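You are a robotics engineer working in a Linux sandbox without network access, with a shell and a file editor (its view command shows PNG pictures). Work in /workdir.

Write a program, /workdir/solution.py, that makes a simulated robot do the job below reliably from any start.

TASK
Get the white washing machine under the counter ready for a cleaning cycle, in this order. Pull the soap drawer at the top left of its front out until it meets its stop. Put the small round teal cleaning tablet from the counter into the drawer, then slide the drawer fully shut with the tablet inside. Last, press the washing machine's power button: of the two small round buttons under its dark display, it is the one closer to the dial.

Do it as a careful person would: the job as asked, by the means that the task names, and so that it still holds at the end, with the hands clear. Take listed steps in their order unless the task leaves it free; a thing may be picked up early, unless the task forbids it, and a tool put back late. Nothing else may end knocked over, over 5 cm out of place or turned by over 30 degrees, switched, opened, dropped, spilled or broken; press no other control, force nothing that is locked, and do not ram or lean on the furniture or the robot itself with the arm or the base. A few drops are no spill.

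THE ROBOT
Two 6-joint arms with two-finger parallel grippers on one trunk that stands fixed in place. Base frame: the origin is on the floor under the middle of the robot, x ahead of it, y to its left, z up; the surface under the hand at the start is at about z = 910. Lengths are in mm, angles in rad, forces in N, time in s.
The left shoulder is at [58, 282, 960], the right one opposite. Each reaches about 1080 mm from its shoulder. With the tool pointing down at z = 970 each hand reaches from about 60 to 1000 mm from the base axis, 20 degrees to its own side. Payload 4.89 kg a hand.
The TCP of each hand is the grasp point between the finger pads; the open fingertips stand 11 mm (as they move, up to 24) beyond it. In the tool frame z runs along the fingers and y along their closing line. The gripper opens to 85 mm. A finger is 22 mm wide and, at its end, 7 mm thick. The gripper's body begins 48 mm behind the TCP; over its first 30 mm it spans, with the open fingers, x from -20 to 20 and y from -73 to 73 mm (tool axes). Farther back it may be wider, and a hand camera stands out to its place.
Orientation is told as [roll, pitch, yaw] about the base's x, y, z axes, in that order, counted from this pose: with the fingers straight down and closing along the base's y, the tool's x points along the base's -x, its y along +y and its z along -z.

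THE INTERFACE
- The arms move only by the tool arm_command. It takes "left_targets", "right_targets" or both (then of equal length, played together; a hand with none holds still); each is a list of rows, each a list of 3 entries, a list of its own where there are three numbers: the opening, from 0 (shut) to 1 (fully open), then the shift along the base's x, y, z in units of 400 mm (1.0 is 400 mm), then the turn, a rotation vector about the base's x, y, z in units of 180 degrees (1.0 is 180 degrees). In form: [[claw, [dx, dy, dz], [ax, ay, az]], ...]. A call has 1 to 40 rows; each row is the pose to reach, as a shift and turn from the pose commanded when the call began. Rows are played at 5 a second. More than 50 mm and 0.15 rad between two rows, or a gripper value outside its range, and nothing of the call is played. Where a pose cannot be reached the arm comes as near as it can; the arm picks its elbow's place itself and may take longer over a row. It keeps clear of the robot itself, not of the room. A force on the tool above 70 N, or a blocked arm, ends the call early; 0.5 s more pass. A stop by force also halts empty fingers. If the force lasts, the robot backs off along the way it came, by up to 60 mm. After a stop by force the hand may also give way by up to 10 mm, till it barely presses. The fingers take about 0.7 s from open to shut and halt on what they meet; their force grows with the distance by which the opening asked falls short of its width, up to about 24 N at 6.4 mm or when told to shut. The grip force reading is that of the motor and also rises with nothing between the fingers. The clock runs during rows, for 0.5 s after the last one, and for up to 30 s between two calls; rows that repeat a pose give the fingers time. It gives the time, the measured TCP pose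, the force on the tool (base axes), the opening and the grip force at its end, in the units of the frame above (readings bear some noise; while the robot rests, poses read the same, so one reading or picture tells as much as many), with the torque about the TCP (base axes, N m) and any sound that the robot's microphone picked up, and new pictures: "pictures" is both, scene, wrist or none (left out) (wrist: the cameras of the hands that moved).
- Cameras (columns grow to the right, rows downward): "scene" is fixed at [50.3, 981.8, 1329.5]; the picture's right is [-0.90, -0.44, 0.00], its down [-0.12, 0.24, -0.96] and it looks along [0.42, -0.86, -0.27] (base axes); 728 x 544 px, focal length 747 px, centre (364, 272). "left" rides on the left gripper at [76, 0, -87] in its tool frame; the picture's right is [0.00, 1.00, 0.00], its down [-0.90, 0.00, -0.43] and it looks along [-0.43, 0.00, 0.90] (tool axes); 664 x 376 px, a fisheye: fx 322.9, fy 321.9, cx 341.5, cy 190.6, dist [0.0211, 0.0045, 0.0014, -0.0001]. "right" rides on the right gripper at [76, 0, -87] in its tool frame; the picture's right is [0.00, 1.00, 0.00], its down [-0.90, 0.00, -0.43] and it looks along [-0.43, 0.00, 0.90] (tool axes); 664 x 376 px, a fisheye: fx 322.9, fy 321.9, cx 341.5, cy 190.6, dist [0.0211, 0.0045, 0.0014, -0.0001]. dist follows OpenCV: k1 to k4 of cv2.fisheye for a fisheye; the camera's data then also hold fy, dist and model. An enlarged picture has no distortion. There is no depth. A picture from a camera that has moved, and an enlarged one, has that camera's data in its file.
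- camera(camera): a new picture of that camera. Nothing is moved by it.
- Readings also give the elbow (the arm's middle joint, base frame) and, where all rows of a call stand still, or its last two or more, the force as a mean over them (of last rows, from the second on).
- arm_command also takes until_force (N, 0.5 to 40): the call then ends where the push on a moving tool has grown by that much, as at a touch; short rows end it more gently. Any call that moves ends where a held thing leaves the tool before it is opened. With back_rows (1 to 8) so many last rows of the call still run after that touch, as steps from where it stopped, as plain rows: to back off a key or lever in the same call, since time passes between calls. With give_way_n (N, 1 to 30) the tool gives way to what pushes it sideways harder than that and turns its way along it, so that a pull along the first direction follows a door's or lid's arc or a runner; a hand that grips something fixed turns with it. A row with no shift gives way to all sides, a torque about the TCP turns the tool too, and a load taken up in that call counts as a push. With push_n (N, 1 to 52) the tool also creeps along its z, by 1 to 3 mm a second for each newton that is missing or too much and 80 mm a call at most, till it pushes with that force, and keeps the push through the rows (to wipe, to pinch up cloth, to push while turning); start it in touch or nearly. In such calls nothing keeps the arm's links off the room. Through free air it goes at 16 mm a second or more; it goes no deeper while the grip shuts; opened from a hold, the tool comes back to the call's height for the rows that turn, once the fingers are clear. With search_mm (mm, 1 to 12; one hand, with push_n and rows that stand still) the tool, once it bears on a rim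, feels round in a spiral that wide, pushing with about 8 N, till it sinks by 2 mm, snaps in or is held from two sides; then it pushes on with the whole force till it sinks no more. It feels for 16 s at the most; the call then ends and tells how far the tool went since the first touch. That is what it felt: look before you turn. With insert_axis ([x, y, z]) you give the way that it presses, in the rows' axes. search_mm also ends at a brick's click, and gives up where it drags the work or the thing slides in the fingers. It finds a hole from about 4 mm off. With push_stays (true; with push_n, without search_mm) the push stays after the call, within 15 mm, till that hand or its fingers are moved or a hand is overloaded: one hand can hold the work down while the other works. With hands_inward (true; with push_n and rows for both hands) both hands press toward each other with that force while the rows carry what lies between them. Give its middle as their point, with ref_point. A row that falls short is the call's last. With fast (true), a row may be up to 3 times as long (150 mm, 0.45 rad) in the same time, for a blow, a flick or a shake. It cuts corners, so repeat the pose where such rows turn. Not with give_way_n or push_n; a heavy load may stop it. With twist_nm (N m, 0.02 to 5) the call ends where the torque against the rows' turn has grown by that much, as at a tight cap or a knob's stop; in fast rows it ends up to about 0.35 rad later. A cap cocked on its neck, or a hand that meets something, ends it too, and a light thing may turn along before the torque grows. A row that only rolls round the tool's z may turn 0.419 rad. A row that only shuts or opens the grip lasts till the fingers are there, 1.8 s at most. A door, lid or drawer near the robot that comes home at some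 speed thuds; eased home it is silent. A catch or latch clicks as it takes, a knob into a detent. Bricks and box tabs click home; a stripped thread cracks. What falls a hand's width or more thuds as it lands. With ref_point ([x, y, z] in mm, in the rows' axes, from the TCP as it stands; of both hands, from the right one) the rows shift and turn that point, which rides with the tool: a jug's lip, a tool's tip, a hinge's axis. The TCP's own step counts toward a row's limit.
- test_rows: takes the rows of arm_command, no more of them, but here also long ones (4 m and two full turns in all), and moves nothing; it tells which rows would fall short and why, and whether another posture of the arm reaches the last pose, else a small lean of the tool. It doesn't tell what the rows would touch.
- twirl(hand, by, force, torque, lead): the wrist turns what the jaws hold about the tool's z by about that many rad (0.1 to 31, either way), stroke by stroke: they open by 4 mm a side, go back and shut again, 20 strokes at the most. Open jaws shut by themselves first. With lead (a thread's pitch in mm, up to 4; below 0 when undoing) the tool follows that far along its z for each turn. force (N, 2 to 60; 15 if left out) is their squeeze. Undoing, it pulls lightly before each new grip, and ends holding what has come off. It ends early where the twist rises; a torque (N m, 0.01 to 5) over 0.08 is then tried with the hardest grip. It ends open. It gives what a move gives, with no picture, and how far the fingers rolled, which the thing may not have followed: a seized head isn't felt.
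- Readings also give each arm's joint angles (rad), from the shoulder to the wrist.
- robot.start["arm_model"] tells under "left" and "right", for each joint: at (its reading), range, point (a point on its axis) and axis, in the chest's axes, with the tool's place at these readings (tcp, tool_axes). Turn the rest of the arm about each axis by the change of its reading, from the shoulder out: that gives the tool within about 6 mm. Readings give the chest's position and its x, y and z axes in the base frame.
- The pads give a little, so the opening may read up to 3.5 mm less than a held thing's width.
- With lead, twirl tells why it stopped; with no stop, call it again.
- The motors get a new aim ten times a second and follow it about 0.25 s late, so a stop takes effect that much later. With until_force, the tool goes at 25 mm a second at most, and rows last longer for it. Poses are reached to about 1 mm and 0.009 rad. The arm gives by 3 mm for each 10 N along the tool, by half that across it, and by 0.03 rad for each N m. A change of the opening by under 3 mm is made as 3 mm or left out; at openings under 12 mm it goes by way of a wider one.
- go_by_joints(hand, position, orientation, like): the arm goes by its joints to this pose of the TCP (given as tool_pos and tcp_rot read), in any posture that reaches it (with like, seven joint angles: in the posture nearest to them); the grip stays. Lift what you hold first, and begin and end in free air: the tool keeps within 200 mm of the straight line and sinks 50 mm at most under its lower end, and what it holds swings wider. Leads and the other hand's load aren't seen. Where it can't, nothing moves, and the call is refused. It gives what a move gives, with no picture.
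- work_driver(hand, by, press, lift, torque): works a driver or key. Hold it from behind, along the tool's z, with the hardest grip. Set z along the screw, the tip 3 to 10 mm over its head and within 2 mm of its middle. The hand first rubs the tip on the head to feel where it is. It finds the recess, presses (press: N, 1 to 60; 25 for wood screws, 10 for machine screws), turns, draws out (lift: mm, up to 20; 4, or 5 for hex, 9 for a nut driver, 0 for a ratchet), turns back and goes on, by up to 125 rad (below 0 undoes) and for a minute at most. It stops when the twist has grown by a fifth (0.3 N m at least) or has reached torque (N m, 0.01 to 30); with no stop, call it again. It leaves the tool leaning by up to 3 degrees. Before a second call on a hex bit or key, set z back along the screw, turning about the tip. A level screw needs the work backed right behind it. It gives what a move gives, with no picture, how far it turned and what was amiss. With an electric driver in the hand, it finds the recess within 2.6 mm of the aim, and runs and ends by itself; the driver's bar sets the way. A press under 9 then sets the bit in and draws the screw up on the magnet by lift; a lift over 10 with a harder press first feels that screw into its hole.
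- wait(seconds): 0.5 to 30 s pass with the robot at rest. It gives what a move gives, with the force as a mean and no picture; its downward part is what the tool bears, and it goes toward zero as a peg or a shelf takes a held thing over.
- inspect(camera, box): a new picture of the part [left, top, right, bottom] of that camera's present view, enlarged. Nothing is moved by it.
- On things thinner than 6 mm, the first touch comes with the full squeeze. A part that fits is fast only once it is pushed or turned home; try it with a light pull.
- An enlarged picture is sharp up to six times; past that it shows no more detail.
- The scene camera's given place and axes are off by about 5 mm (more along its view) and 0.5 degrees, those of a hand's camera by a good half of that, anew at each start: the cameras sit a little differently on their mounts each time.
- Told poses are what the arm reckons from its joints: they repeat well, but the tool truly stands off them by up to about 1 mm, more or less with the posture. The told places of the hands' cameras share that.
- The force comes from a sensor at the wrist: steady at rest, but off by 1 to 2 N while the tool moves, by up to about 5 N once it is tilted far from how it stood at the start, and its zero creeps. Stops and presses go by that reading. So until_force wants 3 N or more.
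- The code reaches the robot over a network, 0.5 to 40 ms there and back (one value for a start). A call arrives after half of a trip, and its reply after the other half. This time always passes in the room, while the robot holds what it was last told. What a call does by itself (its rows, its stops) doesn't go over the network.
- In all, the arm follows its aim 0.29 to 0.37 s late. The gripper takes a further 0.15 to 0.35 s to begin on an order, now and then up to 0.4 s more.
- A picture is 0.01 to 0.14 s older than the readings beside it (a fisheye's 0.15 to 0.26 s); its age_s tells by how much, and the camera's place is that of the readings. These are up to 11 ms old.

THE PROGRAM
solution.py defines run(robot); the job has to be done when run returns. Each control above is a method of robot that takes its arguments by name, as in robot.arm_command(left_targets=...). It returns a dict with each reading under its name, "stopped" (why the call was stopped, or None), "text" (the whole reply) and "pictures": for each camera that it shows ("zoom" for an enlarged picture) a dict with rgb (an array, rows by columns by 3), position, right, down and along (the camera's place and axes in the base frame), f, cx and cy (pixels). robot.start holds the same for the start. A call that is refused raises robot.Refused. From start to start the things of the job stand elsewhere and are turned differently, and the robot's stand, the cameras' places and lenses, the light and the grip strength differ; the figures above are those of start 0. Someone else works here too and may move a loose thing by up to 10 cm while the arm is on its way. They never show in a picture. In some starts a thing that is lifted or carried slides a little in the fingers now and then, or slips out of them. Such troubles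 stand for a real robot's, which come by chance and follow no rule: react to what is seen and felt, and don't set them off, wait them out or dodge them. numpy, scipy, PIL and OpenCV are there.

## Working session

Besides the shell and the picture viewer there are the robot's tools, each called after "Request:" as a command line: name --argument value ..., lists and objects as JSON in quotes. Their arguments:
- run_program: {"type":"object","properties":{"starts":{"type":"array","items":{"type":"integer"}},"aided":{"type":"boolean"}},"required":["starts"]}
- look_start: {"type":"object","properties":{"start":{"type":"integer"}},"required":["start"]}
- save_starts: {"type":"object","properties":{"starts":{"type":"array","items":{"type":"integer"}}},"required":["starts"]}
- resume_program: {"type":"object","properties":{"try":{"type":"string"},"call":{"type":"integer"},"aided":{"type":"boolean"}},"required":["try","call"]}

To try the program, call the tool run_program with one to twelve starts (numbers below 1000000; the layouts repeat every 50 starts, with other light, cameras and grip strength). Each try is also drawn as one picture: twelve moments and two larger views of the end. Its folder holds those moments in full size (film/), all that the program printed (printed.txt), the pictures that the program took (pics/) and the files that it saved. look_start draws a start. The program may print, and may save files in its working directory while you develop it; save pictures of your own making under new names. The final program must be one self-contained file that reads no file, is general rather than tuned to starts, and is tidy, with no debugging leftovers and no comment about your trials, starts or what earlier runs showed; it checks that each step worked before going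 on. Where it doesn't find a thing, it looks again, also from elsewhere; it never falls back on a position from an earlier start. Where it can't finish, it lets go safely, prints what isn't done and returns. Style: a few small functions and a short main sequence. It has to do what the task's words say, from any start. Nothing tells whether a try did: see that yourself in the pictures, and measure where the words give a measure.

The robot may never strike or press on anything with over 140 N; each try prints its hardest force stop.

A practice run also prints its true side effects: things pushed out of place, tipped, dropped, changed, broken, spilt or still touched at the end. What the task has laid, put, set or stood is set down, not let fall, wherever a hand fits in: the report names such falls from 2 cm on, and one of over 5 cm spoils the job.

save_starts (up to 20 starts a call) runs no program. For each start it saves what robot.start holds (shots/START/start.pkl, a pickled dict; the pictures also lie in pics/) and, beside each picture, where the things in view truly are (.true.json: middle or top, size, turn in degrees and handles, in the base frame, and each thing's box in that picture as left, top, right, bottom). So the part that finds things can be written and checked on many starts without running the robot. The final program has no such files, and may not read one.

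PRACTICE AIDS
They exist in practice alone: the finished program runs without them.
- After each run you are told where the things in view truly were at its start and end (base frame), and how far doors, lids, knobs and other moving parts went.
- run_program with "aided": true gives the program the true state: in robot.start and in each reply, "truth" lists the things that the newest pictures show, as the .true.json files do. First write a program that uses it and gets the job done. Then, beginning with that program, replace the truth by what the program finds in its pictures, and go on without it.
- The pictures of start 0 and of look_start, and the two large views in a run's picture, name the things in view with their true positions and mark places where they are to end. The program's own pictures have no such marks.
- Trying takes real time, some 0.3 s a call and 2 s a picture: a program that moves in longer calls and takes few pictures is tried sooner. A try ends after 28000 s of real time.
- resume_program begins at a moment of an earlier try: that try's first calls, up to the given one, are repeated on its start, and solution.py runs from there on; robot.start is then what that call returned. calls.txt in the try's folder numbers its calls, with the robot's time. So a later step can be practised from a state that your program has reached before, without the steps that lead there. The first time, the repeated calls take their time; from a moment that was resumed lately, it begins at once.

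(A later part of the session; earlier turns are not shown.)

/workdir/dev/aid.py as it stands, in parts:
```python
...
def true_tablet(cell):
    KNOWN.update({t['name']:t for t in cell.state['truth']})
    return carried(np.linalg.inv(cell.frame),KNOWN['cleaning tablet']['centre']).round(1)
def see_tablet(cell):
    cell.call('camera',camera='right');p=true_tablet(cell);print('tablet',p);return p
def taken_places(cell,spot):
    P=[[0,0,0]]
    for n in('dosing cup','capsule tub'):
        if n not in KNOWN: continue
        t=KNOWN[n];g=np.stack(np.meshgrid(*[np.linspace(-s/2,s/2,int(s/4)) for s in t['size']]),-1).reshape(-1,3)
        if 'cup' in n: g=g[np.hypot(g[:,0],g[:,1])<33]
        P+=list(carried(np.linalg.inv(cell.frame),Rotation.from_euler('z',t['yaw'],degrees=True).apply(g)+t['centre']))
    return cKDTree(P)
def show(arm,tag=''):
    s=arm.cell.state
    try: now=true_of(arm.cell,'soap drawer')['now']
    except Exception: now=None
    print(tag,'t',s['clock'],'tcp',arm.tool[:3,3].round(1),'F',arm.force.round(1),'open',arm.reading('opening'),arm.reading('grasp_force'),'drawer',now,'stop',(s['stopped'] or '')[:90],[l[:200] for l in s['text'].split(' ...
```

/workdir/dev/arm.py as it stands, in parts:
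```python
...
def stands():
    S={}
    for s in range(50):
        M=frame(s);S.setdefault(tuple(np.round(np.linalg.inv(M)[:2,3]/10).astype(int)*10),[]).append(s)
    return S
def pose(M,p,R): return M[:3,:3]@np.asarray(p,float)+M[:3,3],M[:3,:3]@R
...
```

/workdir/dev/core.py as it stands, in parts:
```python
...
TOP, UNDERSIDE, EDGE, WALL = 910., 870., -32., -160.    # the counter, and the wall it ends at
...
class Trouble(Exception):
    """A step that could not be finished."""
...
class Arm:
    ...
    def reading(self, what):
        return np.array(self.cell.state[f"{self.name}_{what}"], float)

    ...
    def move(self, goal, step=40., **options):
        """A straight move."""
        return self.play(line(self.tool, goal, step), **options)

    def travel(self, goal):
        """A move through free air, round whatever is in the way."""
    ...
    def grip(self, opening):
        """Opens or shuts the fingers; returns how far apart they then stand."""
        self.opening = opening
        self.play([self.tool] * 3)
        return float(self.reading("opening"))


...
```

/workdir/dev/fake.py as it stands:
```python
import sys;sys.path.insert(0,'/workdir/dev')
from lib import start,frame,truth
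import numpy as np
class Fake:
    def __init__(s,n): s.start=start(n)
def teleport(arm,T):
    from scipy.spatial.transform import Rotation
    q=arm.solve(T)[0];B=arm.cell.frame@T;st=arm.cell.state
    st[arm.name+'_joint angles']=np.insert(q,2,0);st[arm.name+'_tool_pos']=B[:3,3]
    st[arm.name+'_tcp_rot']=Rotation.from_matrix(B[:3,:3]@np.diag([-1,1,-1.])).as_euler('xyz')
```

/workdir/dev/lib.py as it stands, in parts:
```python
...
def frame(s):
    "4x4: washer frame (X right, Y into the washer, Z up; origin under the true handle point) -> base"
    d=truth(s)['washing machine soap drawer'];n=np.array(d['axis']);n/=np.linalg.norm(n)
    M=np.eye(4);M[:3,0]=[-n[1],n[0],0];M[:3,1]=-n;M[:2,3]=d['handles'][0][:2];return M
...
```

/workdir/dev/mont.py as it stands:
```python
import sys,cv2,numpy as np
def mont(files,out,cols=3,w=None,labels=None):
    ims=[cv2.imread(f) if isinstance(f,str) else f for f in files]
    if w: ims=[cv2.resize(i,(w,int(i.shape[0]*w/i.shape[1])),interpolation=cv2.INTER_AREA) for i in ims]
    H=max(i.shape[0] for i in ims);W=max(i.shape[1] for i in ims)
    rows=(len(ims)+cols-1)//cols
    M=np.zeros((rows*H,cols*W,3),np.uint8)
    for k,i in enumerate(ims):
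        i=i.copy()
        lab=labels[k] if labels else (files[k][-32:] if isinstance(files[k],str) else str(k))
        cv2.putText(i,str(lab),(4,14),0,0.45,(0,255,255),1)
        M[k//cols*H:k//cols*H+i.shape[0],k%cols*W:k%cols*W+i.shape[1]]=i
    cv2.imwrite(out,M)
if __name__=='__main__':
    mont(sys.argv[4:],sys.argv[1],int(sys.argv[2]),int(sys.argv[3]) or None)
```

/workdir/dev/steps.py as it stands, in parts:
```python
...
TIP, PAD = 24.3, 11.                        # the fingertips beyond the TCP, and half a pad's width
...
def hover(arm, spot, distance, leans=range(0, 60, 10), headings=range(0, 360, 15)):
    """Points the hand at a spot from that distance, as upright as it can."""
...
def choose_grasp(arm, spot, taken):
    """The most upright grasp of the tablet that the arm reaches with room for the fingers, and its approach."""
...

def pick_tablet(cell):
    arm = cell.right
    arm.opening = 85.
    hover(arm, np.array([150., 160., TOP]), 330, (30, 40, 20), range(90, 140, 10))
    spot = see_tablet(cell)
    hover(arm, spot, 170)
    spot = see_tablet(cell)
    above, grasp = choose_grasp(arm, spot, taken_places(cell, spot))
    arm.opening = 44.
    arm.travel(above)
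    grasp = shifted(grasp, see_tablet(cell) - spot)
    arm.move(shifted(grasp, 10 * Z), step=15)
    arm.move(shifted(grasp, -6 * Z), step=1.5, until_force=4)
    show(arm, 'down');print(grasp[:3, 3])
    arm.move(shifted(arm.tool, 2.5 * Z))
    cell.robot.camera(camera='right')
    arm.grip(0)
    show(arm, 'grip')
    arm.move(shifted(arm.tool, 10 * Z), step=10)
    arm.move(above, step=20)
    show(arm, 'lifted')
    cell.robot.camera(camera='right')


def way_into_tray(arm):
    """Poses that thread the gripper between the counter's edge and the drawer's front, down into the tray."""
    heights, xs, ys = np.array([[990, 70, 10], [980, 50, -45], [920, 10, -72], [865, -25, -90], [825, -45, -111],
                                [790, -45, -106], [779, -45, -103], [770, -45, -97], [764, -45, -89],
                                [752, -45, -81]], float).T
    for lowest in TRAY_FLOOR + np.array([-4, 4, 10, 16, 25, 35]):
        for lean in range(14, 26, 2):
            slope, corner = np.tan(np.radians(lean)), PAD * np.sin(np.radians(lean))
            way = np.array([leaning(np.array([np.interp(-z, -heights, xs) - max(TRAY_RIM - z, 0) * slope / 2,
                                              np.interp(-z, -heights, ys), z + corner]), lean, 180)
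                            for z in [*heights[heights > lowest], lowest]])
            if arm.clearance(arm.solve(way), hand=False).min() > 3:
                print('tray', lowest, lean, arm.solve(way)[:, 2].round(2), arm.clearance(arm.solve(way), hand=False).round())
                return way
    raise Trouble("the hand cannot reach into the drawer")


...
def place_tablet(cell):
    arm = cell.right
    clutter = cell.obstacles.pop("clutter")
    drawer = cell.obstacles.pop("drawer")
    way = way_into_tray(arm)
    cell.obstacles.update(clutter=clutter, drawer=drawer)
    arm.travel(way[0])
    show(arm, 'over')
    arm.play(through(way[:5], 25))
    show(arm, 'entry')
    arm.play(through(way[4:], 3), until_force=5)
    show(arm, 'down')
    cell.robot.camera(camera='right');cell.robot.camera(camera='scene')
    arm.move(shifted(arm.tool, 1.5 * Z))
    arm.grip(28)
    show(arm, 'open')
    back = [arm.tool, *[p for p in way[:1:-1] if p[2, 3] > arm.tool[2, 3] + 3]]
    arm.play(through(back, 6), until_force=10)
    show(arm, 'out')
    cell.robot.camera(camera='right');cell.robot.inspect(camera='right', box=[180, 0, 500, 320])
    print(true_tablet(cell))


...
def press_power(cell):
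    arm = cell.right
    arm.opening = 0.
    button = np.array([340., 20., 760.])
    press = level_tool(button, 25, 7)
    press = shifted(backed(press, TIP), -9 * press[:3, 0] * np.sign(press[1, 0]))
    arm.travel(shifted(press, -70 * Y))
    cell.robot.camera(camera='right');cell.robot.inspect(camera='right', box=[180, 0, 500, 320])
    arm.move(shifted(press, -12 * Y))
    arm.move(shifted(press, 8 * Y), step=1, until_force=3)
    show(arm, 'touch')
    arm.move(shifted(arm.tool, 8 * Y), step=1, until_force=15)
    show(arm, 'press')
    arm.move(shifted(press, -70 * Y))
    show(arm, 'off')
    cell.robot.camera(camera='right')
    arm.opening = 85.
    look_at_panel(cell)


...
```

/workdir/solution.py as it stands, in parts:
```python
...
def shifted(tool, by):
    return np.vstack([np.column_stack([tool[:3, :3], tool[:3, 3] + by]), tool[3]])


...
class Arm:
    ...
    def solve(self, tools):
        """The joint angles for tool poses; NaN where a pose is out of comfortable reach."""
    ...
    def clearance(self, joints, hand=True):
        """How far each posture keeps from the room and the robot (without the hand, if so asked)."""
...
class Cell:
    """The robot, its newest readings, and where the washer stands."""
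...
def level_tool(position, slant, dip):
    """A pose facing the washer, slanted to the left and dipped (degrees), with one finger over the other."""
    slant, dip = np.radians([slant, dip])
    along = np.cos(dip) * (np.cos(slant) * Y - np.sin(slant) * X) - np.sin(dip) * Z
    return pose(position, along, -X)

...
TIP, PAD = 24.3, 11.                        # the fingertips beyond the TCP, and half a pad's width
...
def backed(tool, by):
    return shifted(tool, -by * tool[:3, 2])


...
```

View /workdir/dev/m1.png

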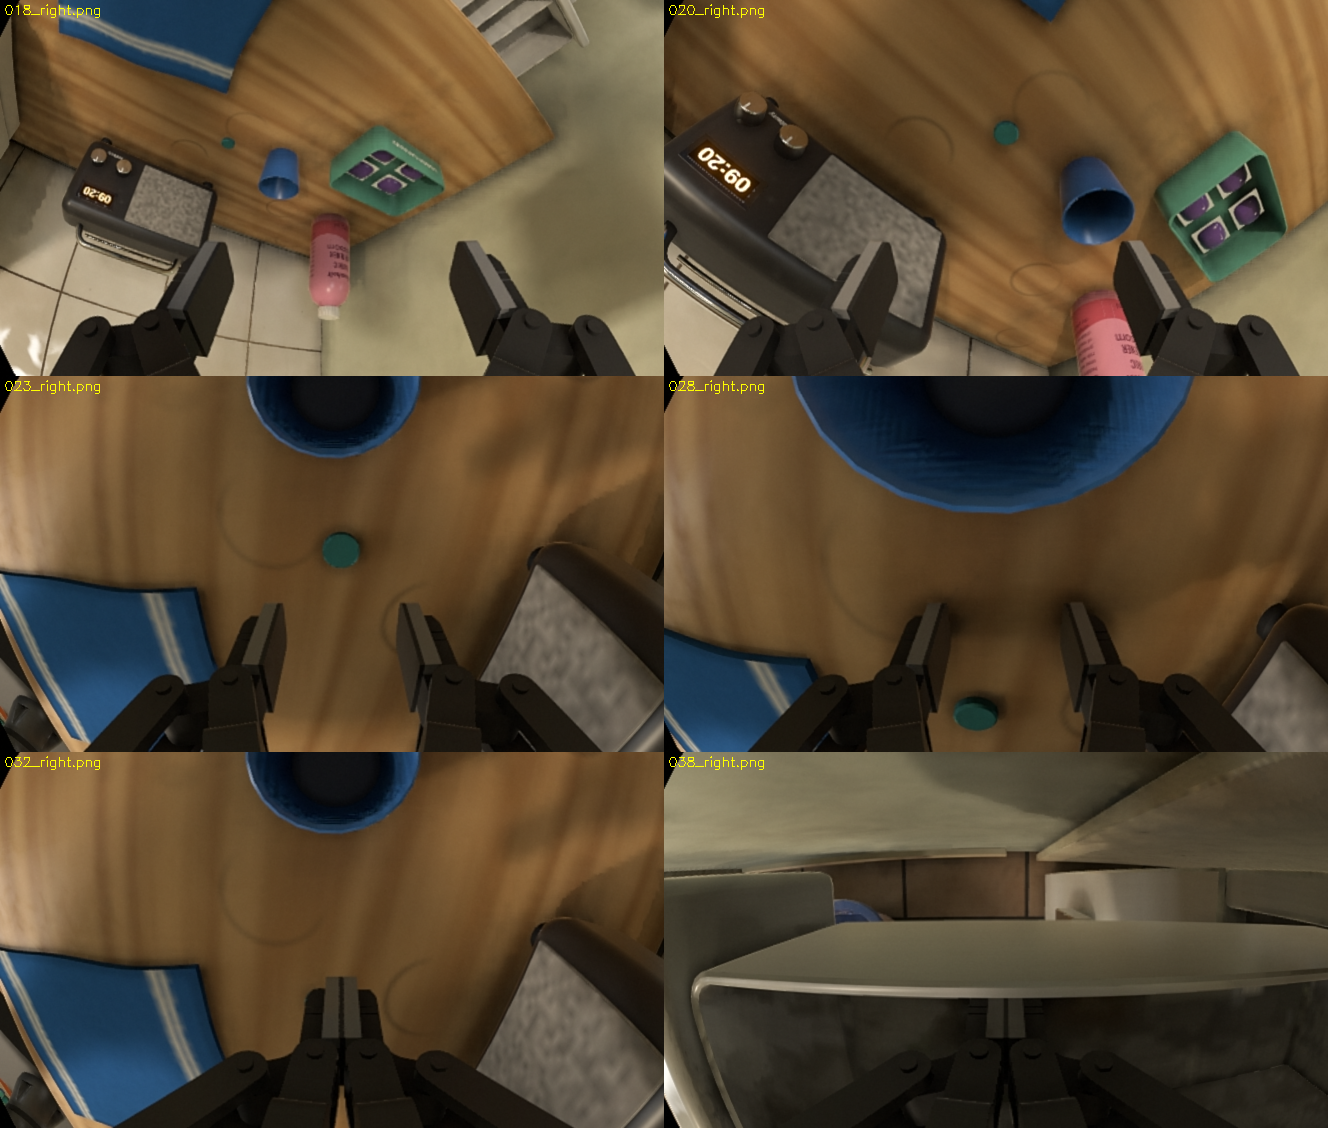

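```bash
cd /workdir/dev && cat > t8.py <<'E'
import sys,time;sys.path.insert(0,'..')
from solution import *
from fake import *
from arm import stands
for st,ss in stands().items():
    s=ss[0];c=Cell(Fake(s));c.frame=frame(s);a=c.right;print(tuple(map(int,st)))
    for slant in (0,10,20,30,40):
        out=[]
        for dip in (5,15,25,35):
            t=level_tool(np.array([340,20,760.]),slant,dip);t=backed(pose(t[:3,3],t[:3,2],-Z),TIP)
            q=a.solve(np.array([t,shifted(t,-70*Y)]))
            out.append(f'{dip}: {a.clearance(q,False).min():5.0f} {a.clearance(q[1])[0]:5.0f} q6 {q[0,5]:5.2f} q5 {q[0,4]:.2f}')
        print('  ',slant,' | '.join(out))
    if s>20: break
E
python3 t8.py
```

```text
(560, -620)
   0 5: -1000 -1000 q6  0.23 q5 2.77 | 15:    29    29 q6  0.57 q5 2.68 | 25:    39    39 q6  0.77 q5 2.55 | 35:    27    57 q6  0.86 q5 2.40
   10 5:    16    16 q6  0.13 q5 2.55 | 15:    36    36 q6  0.36 q5 2.49 | 25:    46    53 q6  0.52 q5 2.39 | 35:    25    68 q6  0.62 q5 2.26
   20 5: -1000 -1000 q6   nan q5 nan | 15:    33    50 q6  0.22 q5 2.26 | 25:    36    68 q6  0.33 q5 2.18 | 35:    21    67 q6  0.41 q5 2.09
   30 5: -1000 -1000 q6   nan q5 nan | 15: -1000 -1000 q6   nan q5 nan | 25:    19    62 q6  0.18 q5 1.94 | 35:    14    57 q6  0.23 q5 1.89
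   40 5: -1000 -1000 q6   nan q5 nan | 15: -1000 -1000 q6   nan q5 nan | 25:     0    46 q6  0.05 q5 1.67 | 35:     6    48 q6  0.06 q5 1.66
(610, -670)
   0 5:    11    11 q6  0.19 q5 2.71 | 15:    34    34 q6  0.51 q5 2.64 | 25:    43    43 q6  0.70 q5 2.52 | 35:    27    59 q6  0.81 q5 2.37
   10 5:    27    27 q6  0.12 q5 2.49 | 15:    49    49 q6  0.32 q5 2.44 | 25:    46    59 q6  0.48 q5 2.35 | 35:    25    70 q6  0.58 q5 2.24
   20 5:    46    48 q6  0.07 q5 2.25 | 15:    50    66 q6  0.20 q5 2.21 | 25:    42    71 q6  0.31 q5 2.15 | 35:    21    67 q6  0.39 q5 2.07
   30 5: -1000 -1000 q6   nan q5 nan | 15:    30    70 q6  0.11 q5 1.96 | 25:    34    69 q6  0.17 q5 1.92 | 35:    14    57 q6  0.22 q5 1.87
   40 5: -1000 -1000 q6   nan q5 nan | 15:     7    57 q6  0.03 q5 1.68 | 25:    16    62 q6  0.05 q5 1.67 | 35:     6    48 q6  0.06 q5 1.66
(610, -720)
   0 5:    17    17 q6  0.16 q5 2.63 | 15:    42    42 q6  0.43 q5 2.57 | 25:    48    49 q6  0.61 q5 2.46 | 35:    27    64 q6  0.72 q5 2.32
   10 5:    37    37 q6  0.10 q5 2.40 | 15:    59    59 q6  0.27 q5 2.36 | 25:    46    68 q6  0.41 q5 2.28 | 35:    25    70 q6  0.51 q5 2.18
   20 5:    57    63 q6  0.06 q5 2.16 | 15:    63    72 q6  0.17 q5 2.13 | 25:    42    71 q6  0.26 q5 2.07 | 35:    21    67 q6  0.33 q5 2.00
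   30 5: -1000 -1000 q6  0.03 q5 1.88 | 15:    45    70 q6  0.08 q5 1.87 | 25:    35    69 q6  0.13 q5 1.84 | 35:    14    57 q6  0.16 q5 1.80
   40 5: -1000 -1000 q6   nan q5 nan | 15:    24    68 q6  0.01 q5 1.59 | 25:    27    62 q6  0.01 q5 1.59 | 35:     6    48 q6  0.01 q5 1.59
(660, -670)
   0 5:    10    10 q6  0.21 q5 2.75 | 15:    32    32 q6  0.56 q5 2.67 | 25:    41    41 q6  0.76 q5 2.54 | 35:    27    58 q6  0.86 q5 2.40
   10 5:    24    24 q6  0.13 q5 2.54 | 15:    50    50 q6  0.36 q5 2.48 | 25:    46    56 q6  0.52 q5 2.39 | 35:    25    69 q6  0.63 q5 2.27
   20 5:    45    47 q6  0.08 q5 2.31 | 15:    54    67 q6  0.23 q5 2.27 | 25:    42    71 q6  0.35 q5 2.20 | 35:    21    67 q6  0.43 q5 2.11
   30 5:    32    71 q6  0.05 q5 2.05 | 15:    36    70 q6  0.13 q5 2.03 | 25:    34    69 q6  0.20 q5 1.98 | 35:    14    57 q6  0.26 q5 1.92
   40 5: -1000 -1000 q6  0.02 q5 1.77 | 15:    12    64 q6  0.05 q5 1.76 | 25:    16    62 q6  0.08 q5 1.75 | 35:     6    48 q6  0.11 q5 1.72
(660, -620)
   0 5: -1000 -1000 q6  0.28 q5 2.83 | 15:    26    26 q6  0.67 q5 2.74 | 25:    37    37 q6  0.87 q5 2.60 | 35:    27    56 q6  0.96 q5 2.44
   10 5:    16    16 q6  0.16 q5 2.63 | 15:    42    42 q6  0.42 q5 2.56 | 25:    46    48 q6  0.61 q5 2.46 | 35:    25    64 q6  0.71 q5 2.32
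   20 5:    37    37 q6  0.10 q5 2.40 | 15:    44    58 q6  0.27 q5 2.36 | 25:    39    67 q6  0.41 q5 2.28 | 35:    21    67 q6  0.50 q5 2.17
   30 5:    21    62 q6  0.06 q5 2.15 | 15:    24    70 q6  0.16 q5 2.12 | 25:    22    69 q6  0.25 q5 2.06 | 35:    13    57 q6  0.32 q5 1.99
   40 5: -1000 -1000 q6   nan q5 nan | 15:    -1    55 q6  0.08 q5 1.86 | 25:     2    56 q6  0.12 q5 1.83 | 35:    -3    48 q6  0.16 q5 1.79
```

```bash
cd /workdir; cd runs/010_start0/pics; python3 ../../../dev/mont.py /workdir/dev/m1.png 2 664 003_zoom.png 045_zoom.png 002_right.png 044_right.png
```

```text
(no output)
```

View /workdir/dev/m1.png

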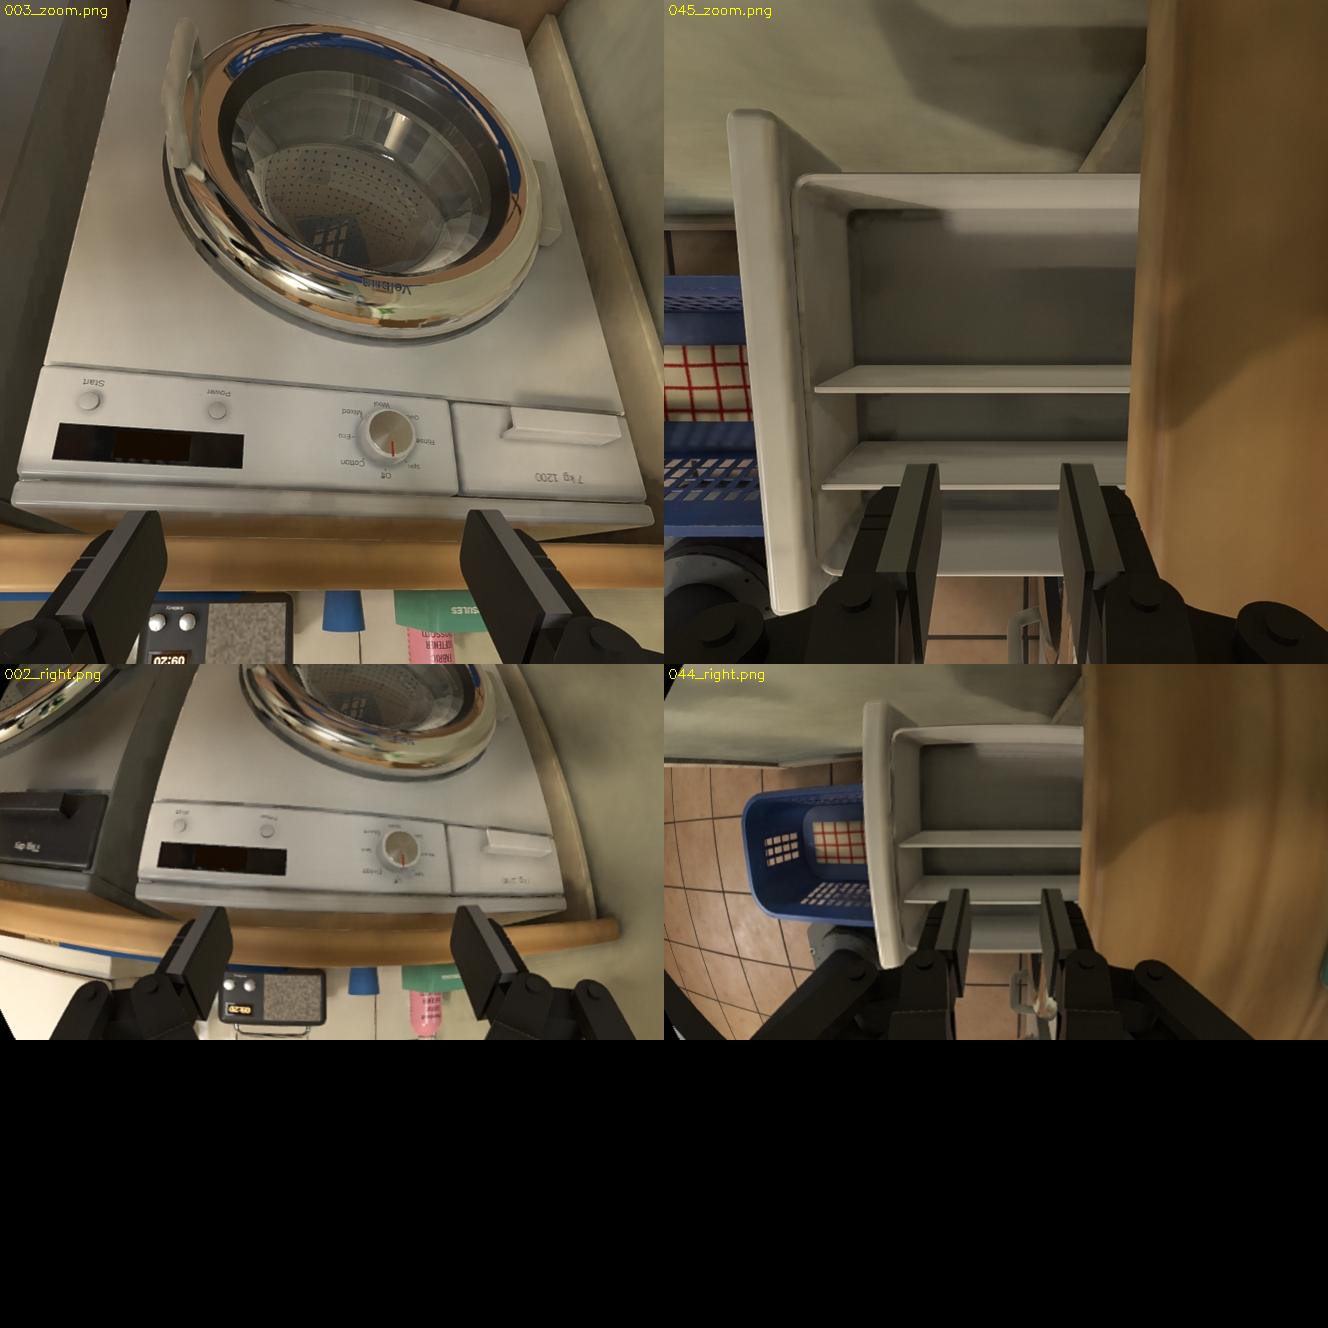

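```bash
cd /workdir/dev && python3 - <<'E'
s=open('steps.py').read()
a=s.index('def pick_tablet');b=s.index('def way_into_tray')
s=s[:a]+'''def try_grasp(cell):
    """One try at taking the tablet; tells whether it is in the hand."""
    arm = cell.right
    arm.opening = 85.
    hover(arm, np.array([130., 70., TOP]), 330, (30, 40, 20), range(90, 130, 10))
    spot = see_tablet(cell)
    hover(arm, spot, 170)
    spot = see_tablet(cell)
    above, grasp = choose_grasp(arm, spot, taken_places(cell, spot))
    arm.opening = 44.
    arm.travel(above)
    for height in (11, 0):
        seen = see_tablet(cell)
        if np.linalg.norm(seen - spot) > 10:
            arm.move(above, step=20)
            return False
        goal = shifted(grasp, seen - spot + 11 * Z)
        arm.move(goal, step=15)
    arm.move(shifted(goal, -19 * Z), step=1.5, until_force=4)
    show(arm, 'down');print(grasp[:3, 3])
    arm.move(shifted(arm.tool, 2.5 * Z))
    cell.robot.camera(camera='right')
    held = arm.grip(0) > 15
    show(arm, 'grip')
    arm.move(shifted(arm.tool, 10 * Z), step=10)
    arm.move(above, step=20)
    show(arm, 'lifted')
    see_tablet(cell)
    return arm.reading("opening") > 15


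def pick_tablet(cell):
    for _ in range(4):
        if try_grasp(cell):
            return
    raise Trouble('no grasp')


'''+s[b:]
s=s.replace('''    press = level_tool(button, 25, 7)
    press = shifted(backed(press, TIP), -9 * press[:3, 0] * np.sign(press[1, 0]))
''','''    press = pose(button, [-0.17, 0.93, -0.34], -Z)
    corners = np.array([[x, y, TIP] for x in (-PAD, PAD) for y in (-7, 7)]) @ press[:3, :3].T
    press = shifted(press, -corners[corners[:, 1].argmax()])
''')
s=s.replace("""    cell.robot.camera(camera='right');cell.robot.camera(camera='scene')
    arm.move(shifted(arm.tool, 1.5 * Z))""","""    arm.move(shifted(arm.tool, 1.5 * Z))""")
s=s.replace("""    cell.robot.camera(camera='right');cell.robot.inspect(camera='right', box=[180, 0, 500, 320])
    print(true_tablet(cell))""","""    see_tablet(cell)""")
s=s.replace("way[:1:-1] if","way[:1:-1] if").replace("""    cell.robot.camera(camera='right');cell.robot.inspect(camera='right', box=[180, 0, 500, 320])
    arm.move(shifted(press, -12""","""    cell.robot.camera(camera='right')
    arm.move(shifted(press, -12""")
s=s.replace("""    cell.robot.camera(camera='right')
    cell.robot.inspect(camera='right', box=[150, 0, 550, 260])""","""    cell.robot.camera(camera='right')
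    cell.robot.inspect(camera='right', box=[110, 50, 400, 290])""")
s=s.replace("""    cell.robot.camera(camera='right')
    arm.opening = 85.
    look_at_panel""","""    arm.opening = 85.
    look_at_panel""")
open('steps.py','w').write(s)
s=open('aid.py').read()
s=s.replace("(s['stopped'] or '')[:90]","(s['stopped'] or '')[11:70]").replace("'t',s['clock'],'tcp',","s['clock'],").replace("'drawer',now,'stop',","")
open('aid.py','w').write(s)
E
cat core.py aid.py steps.py > ../solution.py
```

```text
(no output)
```

Request:
run_program --starts '[50,88]' --aided true

```text
start 50: the program ran to its end; ended at 114 s after 49 calls; force stops 0; side effects: none; picture: runs/011_start50/film.png
truly, at the start (base frame, mm): washing machine soap drawer middle [907.0, -121.0, 770.0], slid to 0.0 (shut 0.0, open 200.0); cleaning tablet middle [900.0, -449.0, 913.0], turned -172.0 degrees; baby bib middle [340.0, 239.0, 1356.0], its own corners [[279.0, 278.0, 1318.0], [376.0, 185.0, 1310.0], [410.0, 195.0, 1343.0], [299.0, 304.0, 1333.0]], 26% lying open; duster middle [545.0, 33.0, 1317.0], its own corners [[462.0, 93.0, 1228.0], [592.0, -39.0, 1233.0], [629.0, -15.0, 1221.0], [489.0, 103.0, 1228.0]], 18% lying open; hand towel middle [577.0, 342.0, 1368.0], its own corners [[451.0, 450.0, 1238.0], [670.0, 235.0, 1215.0], [702.0, 233.0, 1243.0], [479.0, 454.0, 1219.0]], 11% lying open; flannel middle [623.0, -440.0, 913.0], its own corners [[598.0, -251.0, 913.0], [438.0, -457.0, 913.0], [644.0, -620.0, 913.0], [804.0, -415.0, 913.0]], 100% lying open; wool sock middle [314.0, 432.0, 1393.0], its own corners [[259.0, 470.0, 1379.0], [360.0, 381.0, 1323.0], [350.0, 421.0, 1364.0], [300.0, 472.0, 1354.0]], 24% lying open
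truly, at the end (base frame, mm): washing machine soap drawer middle [907.0, -121.0, 770.0], slid to 0.0 (shut 0.0, open 200.0); washing machine power button middle [611.0, -299.0, 760.0], slid to -0.0 (shut 0.0, open 2.0); baby bib middle [340.0, 239.0, 1356.0], its own corners [[279.0, 278.0, 1318.0], [376.0, 185.0, 1310.0], [410.0, 195.0, 1343.0], [299.0, 304.0, 1333.0]], 26% lying open; duster middle [545.0, 33.0, 1317.0], its own corners [[462.0, 93.0, 1228.0], [592.0, -39.0, 1233.0], [629.0, -15.0, 1221.0], [489.0, 103.0, 1228.0]], 18% lying open; washing machine program dial middle [715.0, -184.0, 776.0], turned to 0.0 degrees (shut 0.0, open 315.0); washing machine start button middle [537.0, -374.0, 760.0], slid to -0.0 (shut 0.0, open 2.0); hand towel middle [577.0, 342.0, 1368.0], its own corners [[451.0, 450.0, 1238.0], [670.0, 235.0, 1215.0], [702.0, 233.0, 1243.0], [479.0, 454.0, 1219.0]], 11% lying open; wool sock middle [314.0, 432.0, 1393.0], its own corners [[259.0, 470.0, 1379.0], [360.0, 381.0, 1323.0], [350.0, 421.0, 1364.0], [300.0, 472.0, 1354.0]], 24% lying open; flannel middle [623.0, -440.0, 913.0], its own corners [[598.0, -251.0, 913.0], [438.0, -457.0, 913.0], [644.0, -620.0, 913.0], [804.0, -415.0, 913.0]], 100% lying open
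truly, parts that move: washing machine soap drawer slides from 0 (shut) to 200 (open) mm: 0 at the start, 0 to 200 on the way, 0 at the end; washing machine program dial turns from 0 (shut) to 315 (open) degrees: 0 at the start, 0 to 0 on the way, 0 at the end; washing machine power button slides from 0 (shut) to 2 (open) mm: -0 at the start, -0 to 2 on the way, -0 at the end; washing machine start button slides from 0 (shut) to 2 (open) mm: -0 at the start, -0 to -0 on the way, -0 at the end; washing machine door turns from 0 (shut) to 130 (open) degrees: 0 at the start, 0 to 0 on the way, 0 at the end; radio volume knob turns from 0 (shut) to 270 (open) degrees: 0 at the start, 0 to 0 on the way, 0 at the end; radio tuning knob turns from 0 (shut) to 270 (open) degrees: 0 at the start, 0 to 0 on the way, 0 at the end; tumble dryer water tank slides from 0 (shut) to 200 (open) mm: 0 at the start, 0 to 0 on the way, 0 at the end
touch 10.4 [ 41.8  -3.6 758.7] F [-1.6 -8.5 -4.6] open 45.1 0.1 row 12 (right hand): the force on the tool changed by as mu []
grip 13.1 [ 41.6  -7.6 757.2] F [-2.1 -9.2 -5.3] open 26.0 39.0  []
pull 22.4 [  41.7 -208.5  757. ] F [-1.5 -6.7 -6.5] open 25.5 38.6 row 37 (right hand): the force on the tool changed by as mu []
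taut 23.2 [  41.7 -208.5  757.1] F [-1.4 -1.7 -4. ] open 25.5 38.5  []
off 26.5 [  61.9 -254.8  758.5] F [-1.8 -6.9 -4.4] open 45.1 0.1  []
tablet [241.1 331.6 913. ]
tablet [241.1 331.6 913. ]
grasp (0, 10, -1, np.float64(28.799999999999955), array([-0.19,  0.93,  0.74,  1.67,  1.57,  1.99]))
tablet [241.1 331.6 913. ]
tablet [241.1 331.6 913. ]
down 52.8 [241.5 331.9 932.1] F [-0.5  0.2  0.6] open 44.0 0.1 row 13 (right hand): the force on the tool changed by as mu []
[241.1 331.6 935.3]
grip 55.3 [241.8 331.8 934.6] F [ 0.2 -0.2  0.7] open 19.6 38.7  []
lifted 57.7 [ 241.7  331.5 1008.4] F [ 0.2  0.1 -0.9] open 19.6 38.8  []
tablet [241.1 331.6 987. ]
tray 736.0 14 [1.15 1.17 1.13 1.06 1.02 1.02 1.02 1.01 1.   0.98 0.98] [78. 29. 31. 65. 52. 35. 31. 25. 17.  9.  9.]
over 60.4 [  75.8    9.2 1016.4] F [-0.8 -1.1 -1.4] open 19.6 39.2  []
entry 63.5 [ -39.7 -111.4  851.2] F [-0.9 -1.3 -1.2] open 19.6 38.4  []
down 71.2 [-48.1 -80.3 767.4] F [-1.1 -0.9 -0.6] open 19.6 38.6 row 35 (right hand): the force on the tool changed by as mu []
open 73.6 [-48.2 -80.3 768.4] F [-0.6 -0.9 -1.1] open 28.3 0.1  []
out 82.7 [ 16.1 -71.7 947.1] F [-0.9 -1.2 -1.7] open 28.3 0.0  []
tablet [-53.7 -80.6 744. ]
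push 98.4 [ 42.4  -3.  758.5] F [ -0.1 -11.4  -3.9] open 45.6 0.6 row 39 (right hand): the force on the tool changed by as mu ['heard: click']
off 99.4 [ 62.6 -56.5 759.2] F [-1.2 -7.  -4.1] open 45.1 0.0  []
touch 108.0 [338.4  -4.7 757.8] F [-0.7 -7.8 -3.5] open 0.0 31.2 row 18 (right hand): the force on the tool changed by as mu ['heard: click']
press 110.4 [338.4  -4.1 757.9] F [-0.8 -7.8 -3.8] open 0.0 31.4 row 9 (right hand): the force on the tool changed by as muc []
off 111.4 [338.3 -76.5 757.8] F [-1.3 -4.4 -3.7] open 0.0 31.3  []

start 88: the program crashed; ended at 36 s after 14 calls; force stops 0; side effects: none; picture: runs/011_start88/film.png
truly, at the start (base frame, mm): washing machine soap drawer middle [1013.0, -86.0, 770.0], slid to 0.0 (shut 0.0, open 200.0); washing machine power button middle [717.0, -264.0, 760.0], slid to -0.0 (shut 0.0, open 2.0); baby bib middle [446.0, 274.0, 1356.0], its own corners [[385.0, 314.0, 1318.0], [482.0, 221.0, 1310.0], [516.0, 231.0, 1343.0], [405.0, 339.0, 1333.0]], 26% lying open; duster middle [651.0, 68.0, 1317.0], its own corners [[568.0, 129.0, 1228.0], [698.0, -3.0, 1233.0], [735.0, 21.0, 1221.0], [595.0, 139.0, 1228.0]], 18% lying open; hand towel middle [683.0, 377.0, 1368.0], its own corners [[557.0, 485.0, 1238.0], [776.0, 270.0, 1215.0], [808.0, 268.0, 1243.0], [585.0, 489.0, 1219.0]], 11% lying open; flannel middle [729.0, -405.0, 913.0], its own corners [[704.0, -216.0, 913.0], [544.0, -421.0, 913.0], [750.0, -585.0, 913.0], [910.0, -379.0, 913.0]], 100% lying open
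truly, at the end (base frame, mm): washing machine soap drawer middle [872.0, 56.0, 770.0], slid to 200.0 (shut 0.0, open 200.0); washing machine power button middle [717.0, -264.0, 760.0], slid to -0.0 (shut 0.0, open 2.0); baby bib middle [446.0, 274.0, 1356.0], its own corners [[385.0, 314.0, 1318.0], [482.0, 221.0, 1310.0], [516.0, 231.0, 1343.0], [405.0, 339.0, 1333.0]], 26% lying open; duster middle [651.0, 68.0, 1317.0], its own corners [[568.0, 129.0, 1228.0], [698.0, -3.0, 1233.0], [735.0, 21.0, 1221.0], [595.0, 139.0, 1228.0]], 18% lying open; hand towel middle [683.0, 377.0, 1368.0], its own corners [[557.0, 485.0, 1238.0], [776.0, 270.0, 1215.0], [808.0, 268.0, 1243.0], [585.0, 489.0, 1219.0]], 11% lying open; flannel middle [729.0, -405.0, 913.0], its own corners [[704.0, -216.0, 913.0], [544.0, -421.0, 913.0], [750.0, -585.0, 913.0], [910.0, -379.0, 913.0]], 100% lying open; laundry pod middle [1022.0, -71.0, 924.0], turned -135.0 degrees; washing machine program dial middle [821.0, -149.0, 776.0], turned to 0.0 degrees (shut 0.0, open 315.0)
truly, parts that move: washing machine soap drawer slides from 0 (shut) to 200 (open) mm: 0 at the start, 0 to 200 on the way, 200 at the end; washing machine power button slides from 0 (shut) to 2 (open) mm: -0 at the start, -0 to -0 on the way, -0 at the end; washing machine program dial turns from 0 (shut) to 315 (open) degrees: 0 at the start, 0 to 0 on the way, 0 at the end; washing machine start button slides from 0 (shut) to 2 (open) mm: -0 at the start, -0 to -0 on the way, -0 at the end; washing machine door turns from 0 (shut) to 130 (open) degrees: 0 at the start, 0 to 0 on the way, 0 at the end
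touch 10.8 [ 42.   -4.5 758.7] F [-3.  -2.3  1.9] open 45.1 0.0 row 12 (right hand): the force on the tool changed by as mu []
grip 13.6 [ 41.9  -8.6 757.6] F [-4.7 -2.6  2.2] open 25.9 40.7  []
pull 22.9 [  42.8 -209.1  757.3] F [-2.1 -0.4 -1.3] open 25.7 40.6 row 37 (right hand): the force on the tool changed by as mu []
taut 23.9 [  42.9 -209.2  757.3] F [-1.4  3.4 -2.8] open 25.7 40.2  []
off 27.1 [  62.1 -255.8  758.7] F [-3.  -0.6  2. ] open 45.1 0.0  []
Traceback (most recent call last):
  File "solution.py", line 497, in run
    pick_tablet(cell)
    ~~~~~~~~~~~^^^^^^
  File "solution.py", line 403, in pick_tablet
    if try_grasp(cell):
       ~~~~~~~~~^^^^^^
  File "solution.py", line 375, in try_grasp
    spot = see_tablet(cell)
  File "solution.py", line 254, in see_tablet
    cell.call('camera',camera='right');p=true_tablet(cell);print('tablet',p);return p
                                         ~~~~~~~~~~~^^^^^^
  File "solution.py", line 252, in true_tablet
    return carried(np.linalg.inv(cell.frame),KNOWN['cleaning tablet']['centre']).round(1)
                                             ~~~~~^^^^^^^^^^^^^^^^^^^
KeyError: 'cleaning tablet'
```

```bash
cd /workdir; ls runs/011_start50/pics/*.png runs/011_start88/pics/*.png| xargs -n1 basename | tr '\n' ' '; A=runs/011_start50/pics; B=runs/011_start88/pics; python3 dev/mont.py dev/m1.png 2 664 $(ls $A/*_right.png | tail -7) $(ls $B/*_right.png | tail -1); python3 dev/mont.py dev/m2.png 3 500 $(ls $A/*zoom.png $B/*zoom.png)
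```

```text
000_left.png 000_right.png 000_scene.png 002_right.png 003_zoom.png 019_right.png 021_right.png 024_right.png 026_right.png 031_right.png 035_right.png 045_right.png 053_right.png 061_right.png 062_zoom.png 000_left.png 000_right.png 000_scene.png 002_right.png 003_zoom.png 018_right.png 
```

View /workdir/dev/m1.png

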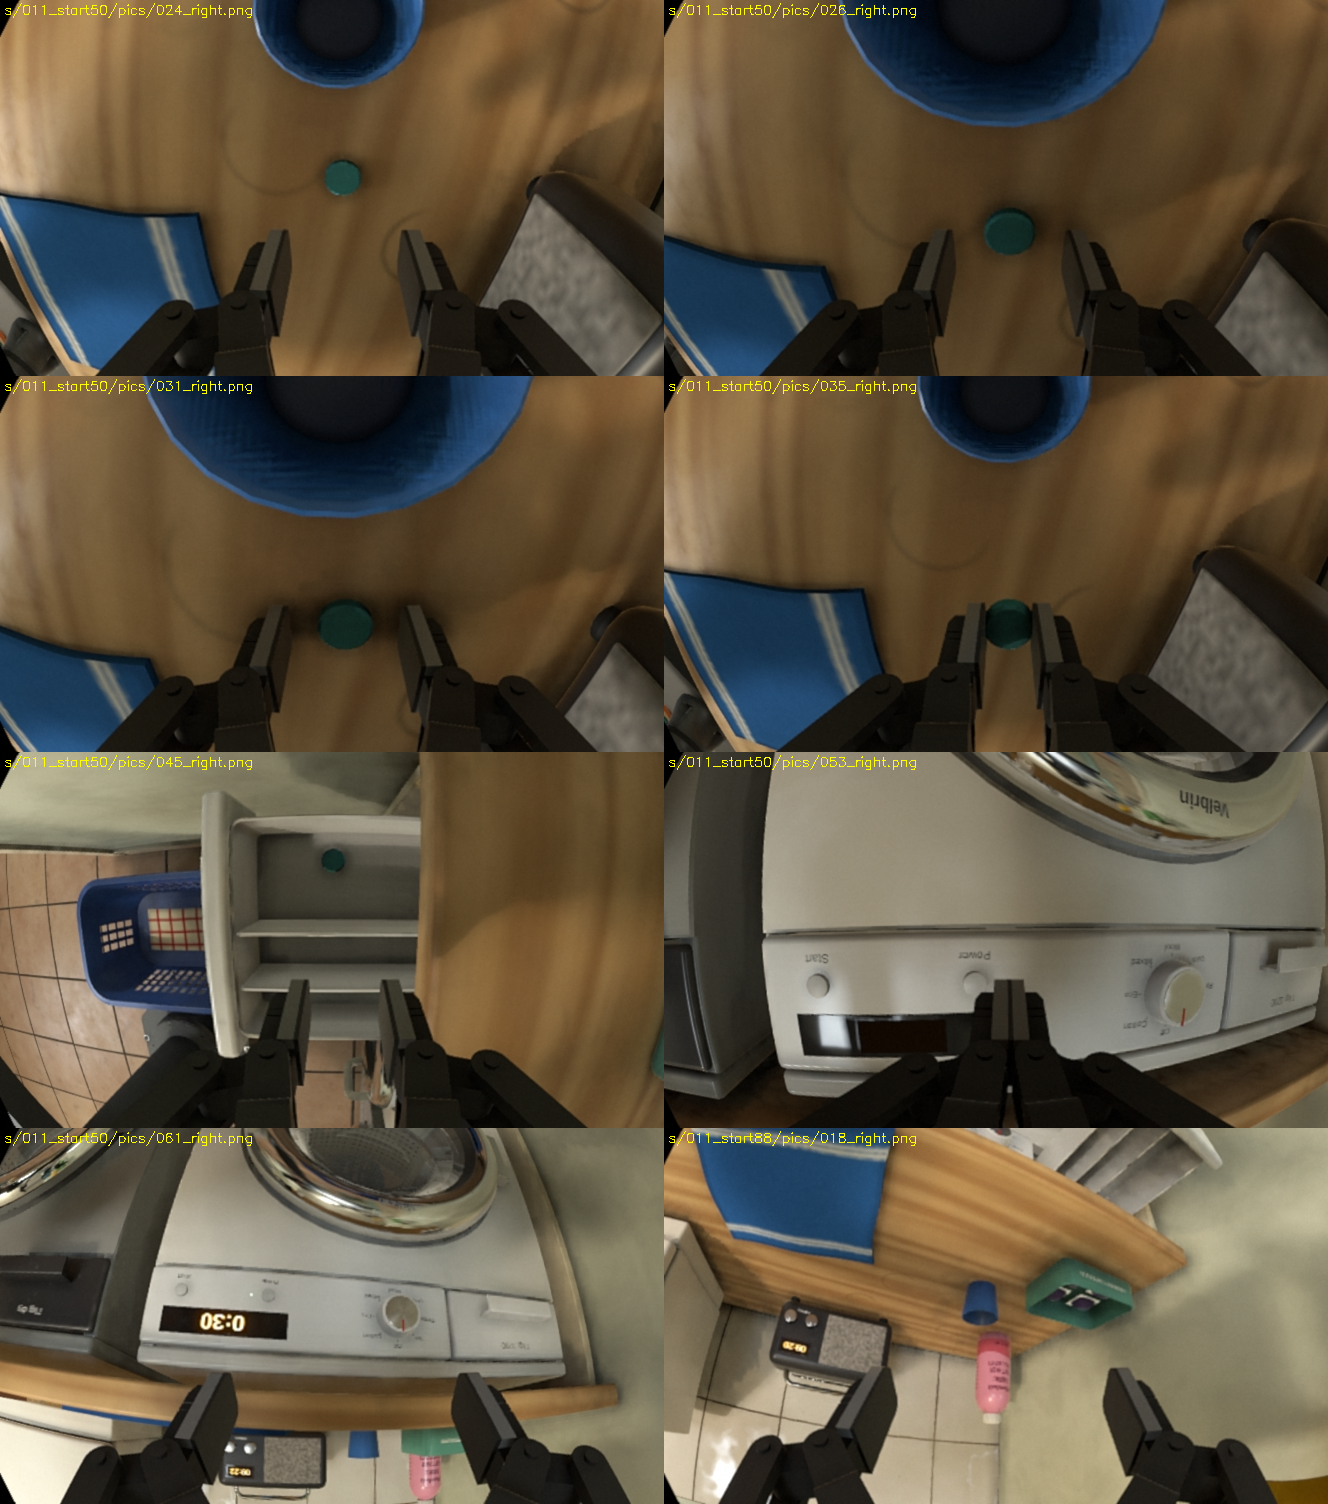

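View /workdir/dev/m2.png

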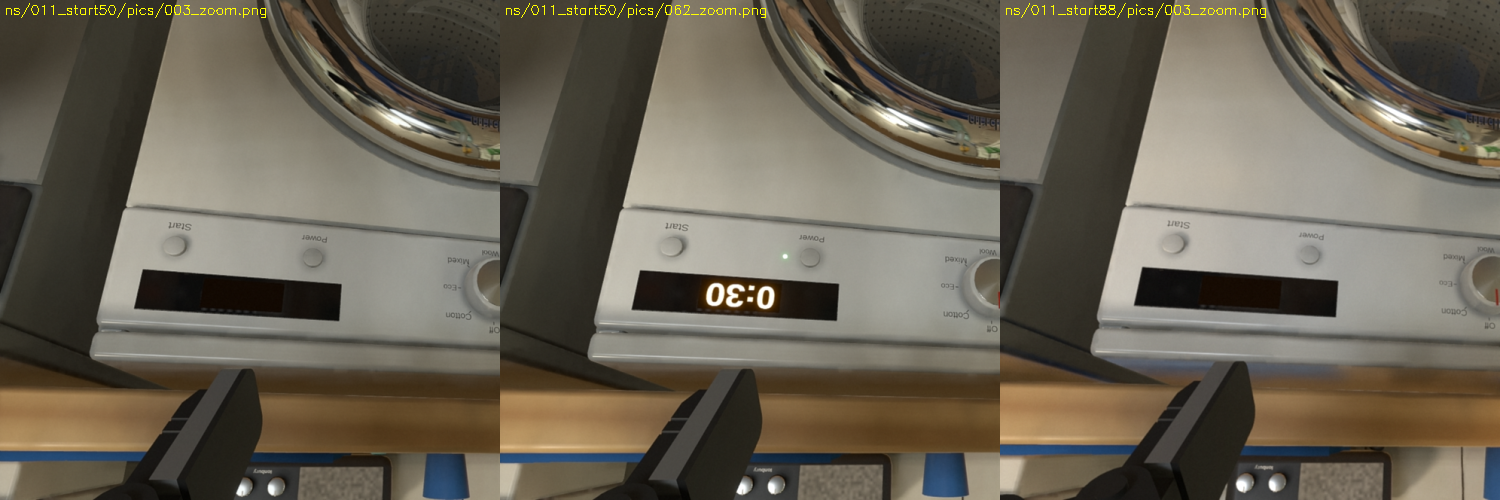

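```bash
cd /workdir; python3 dev/mont.py dev/m1.png 5 300 $(for s in 1 4 7 11 16 17 20 21 22 24 28 30 33 40 47; do echo shots/$s/pics/000_scene.png; done); python3 dev/mont.py dev/m2.png 4 370 $(for s in 1 4 17 30 21 40; do echo shots/$s/pics/000_right.png shots/$s/pics/000_left.png; done)
```

```text
(no output)
```

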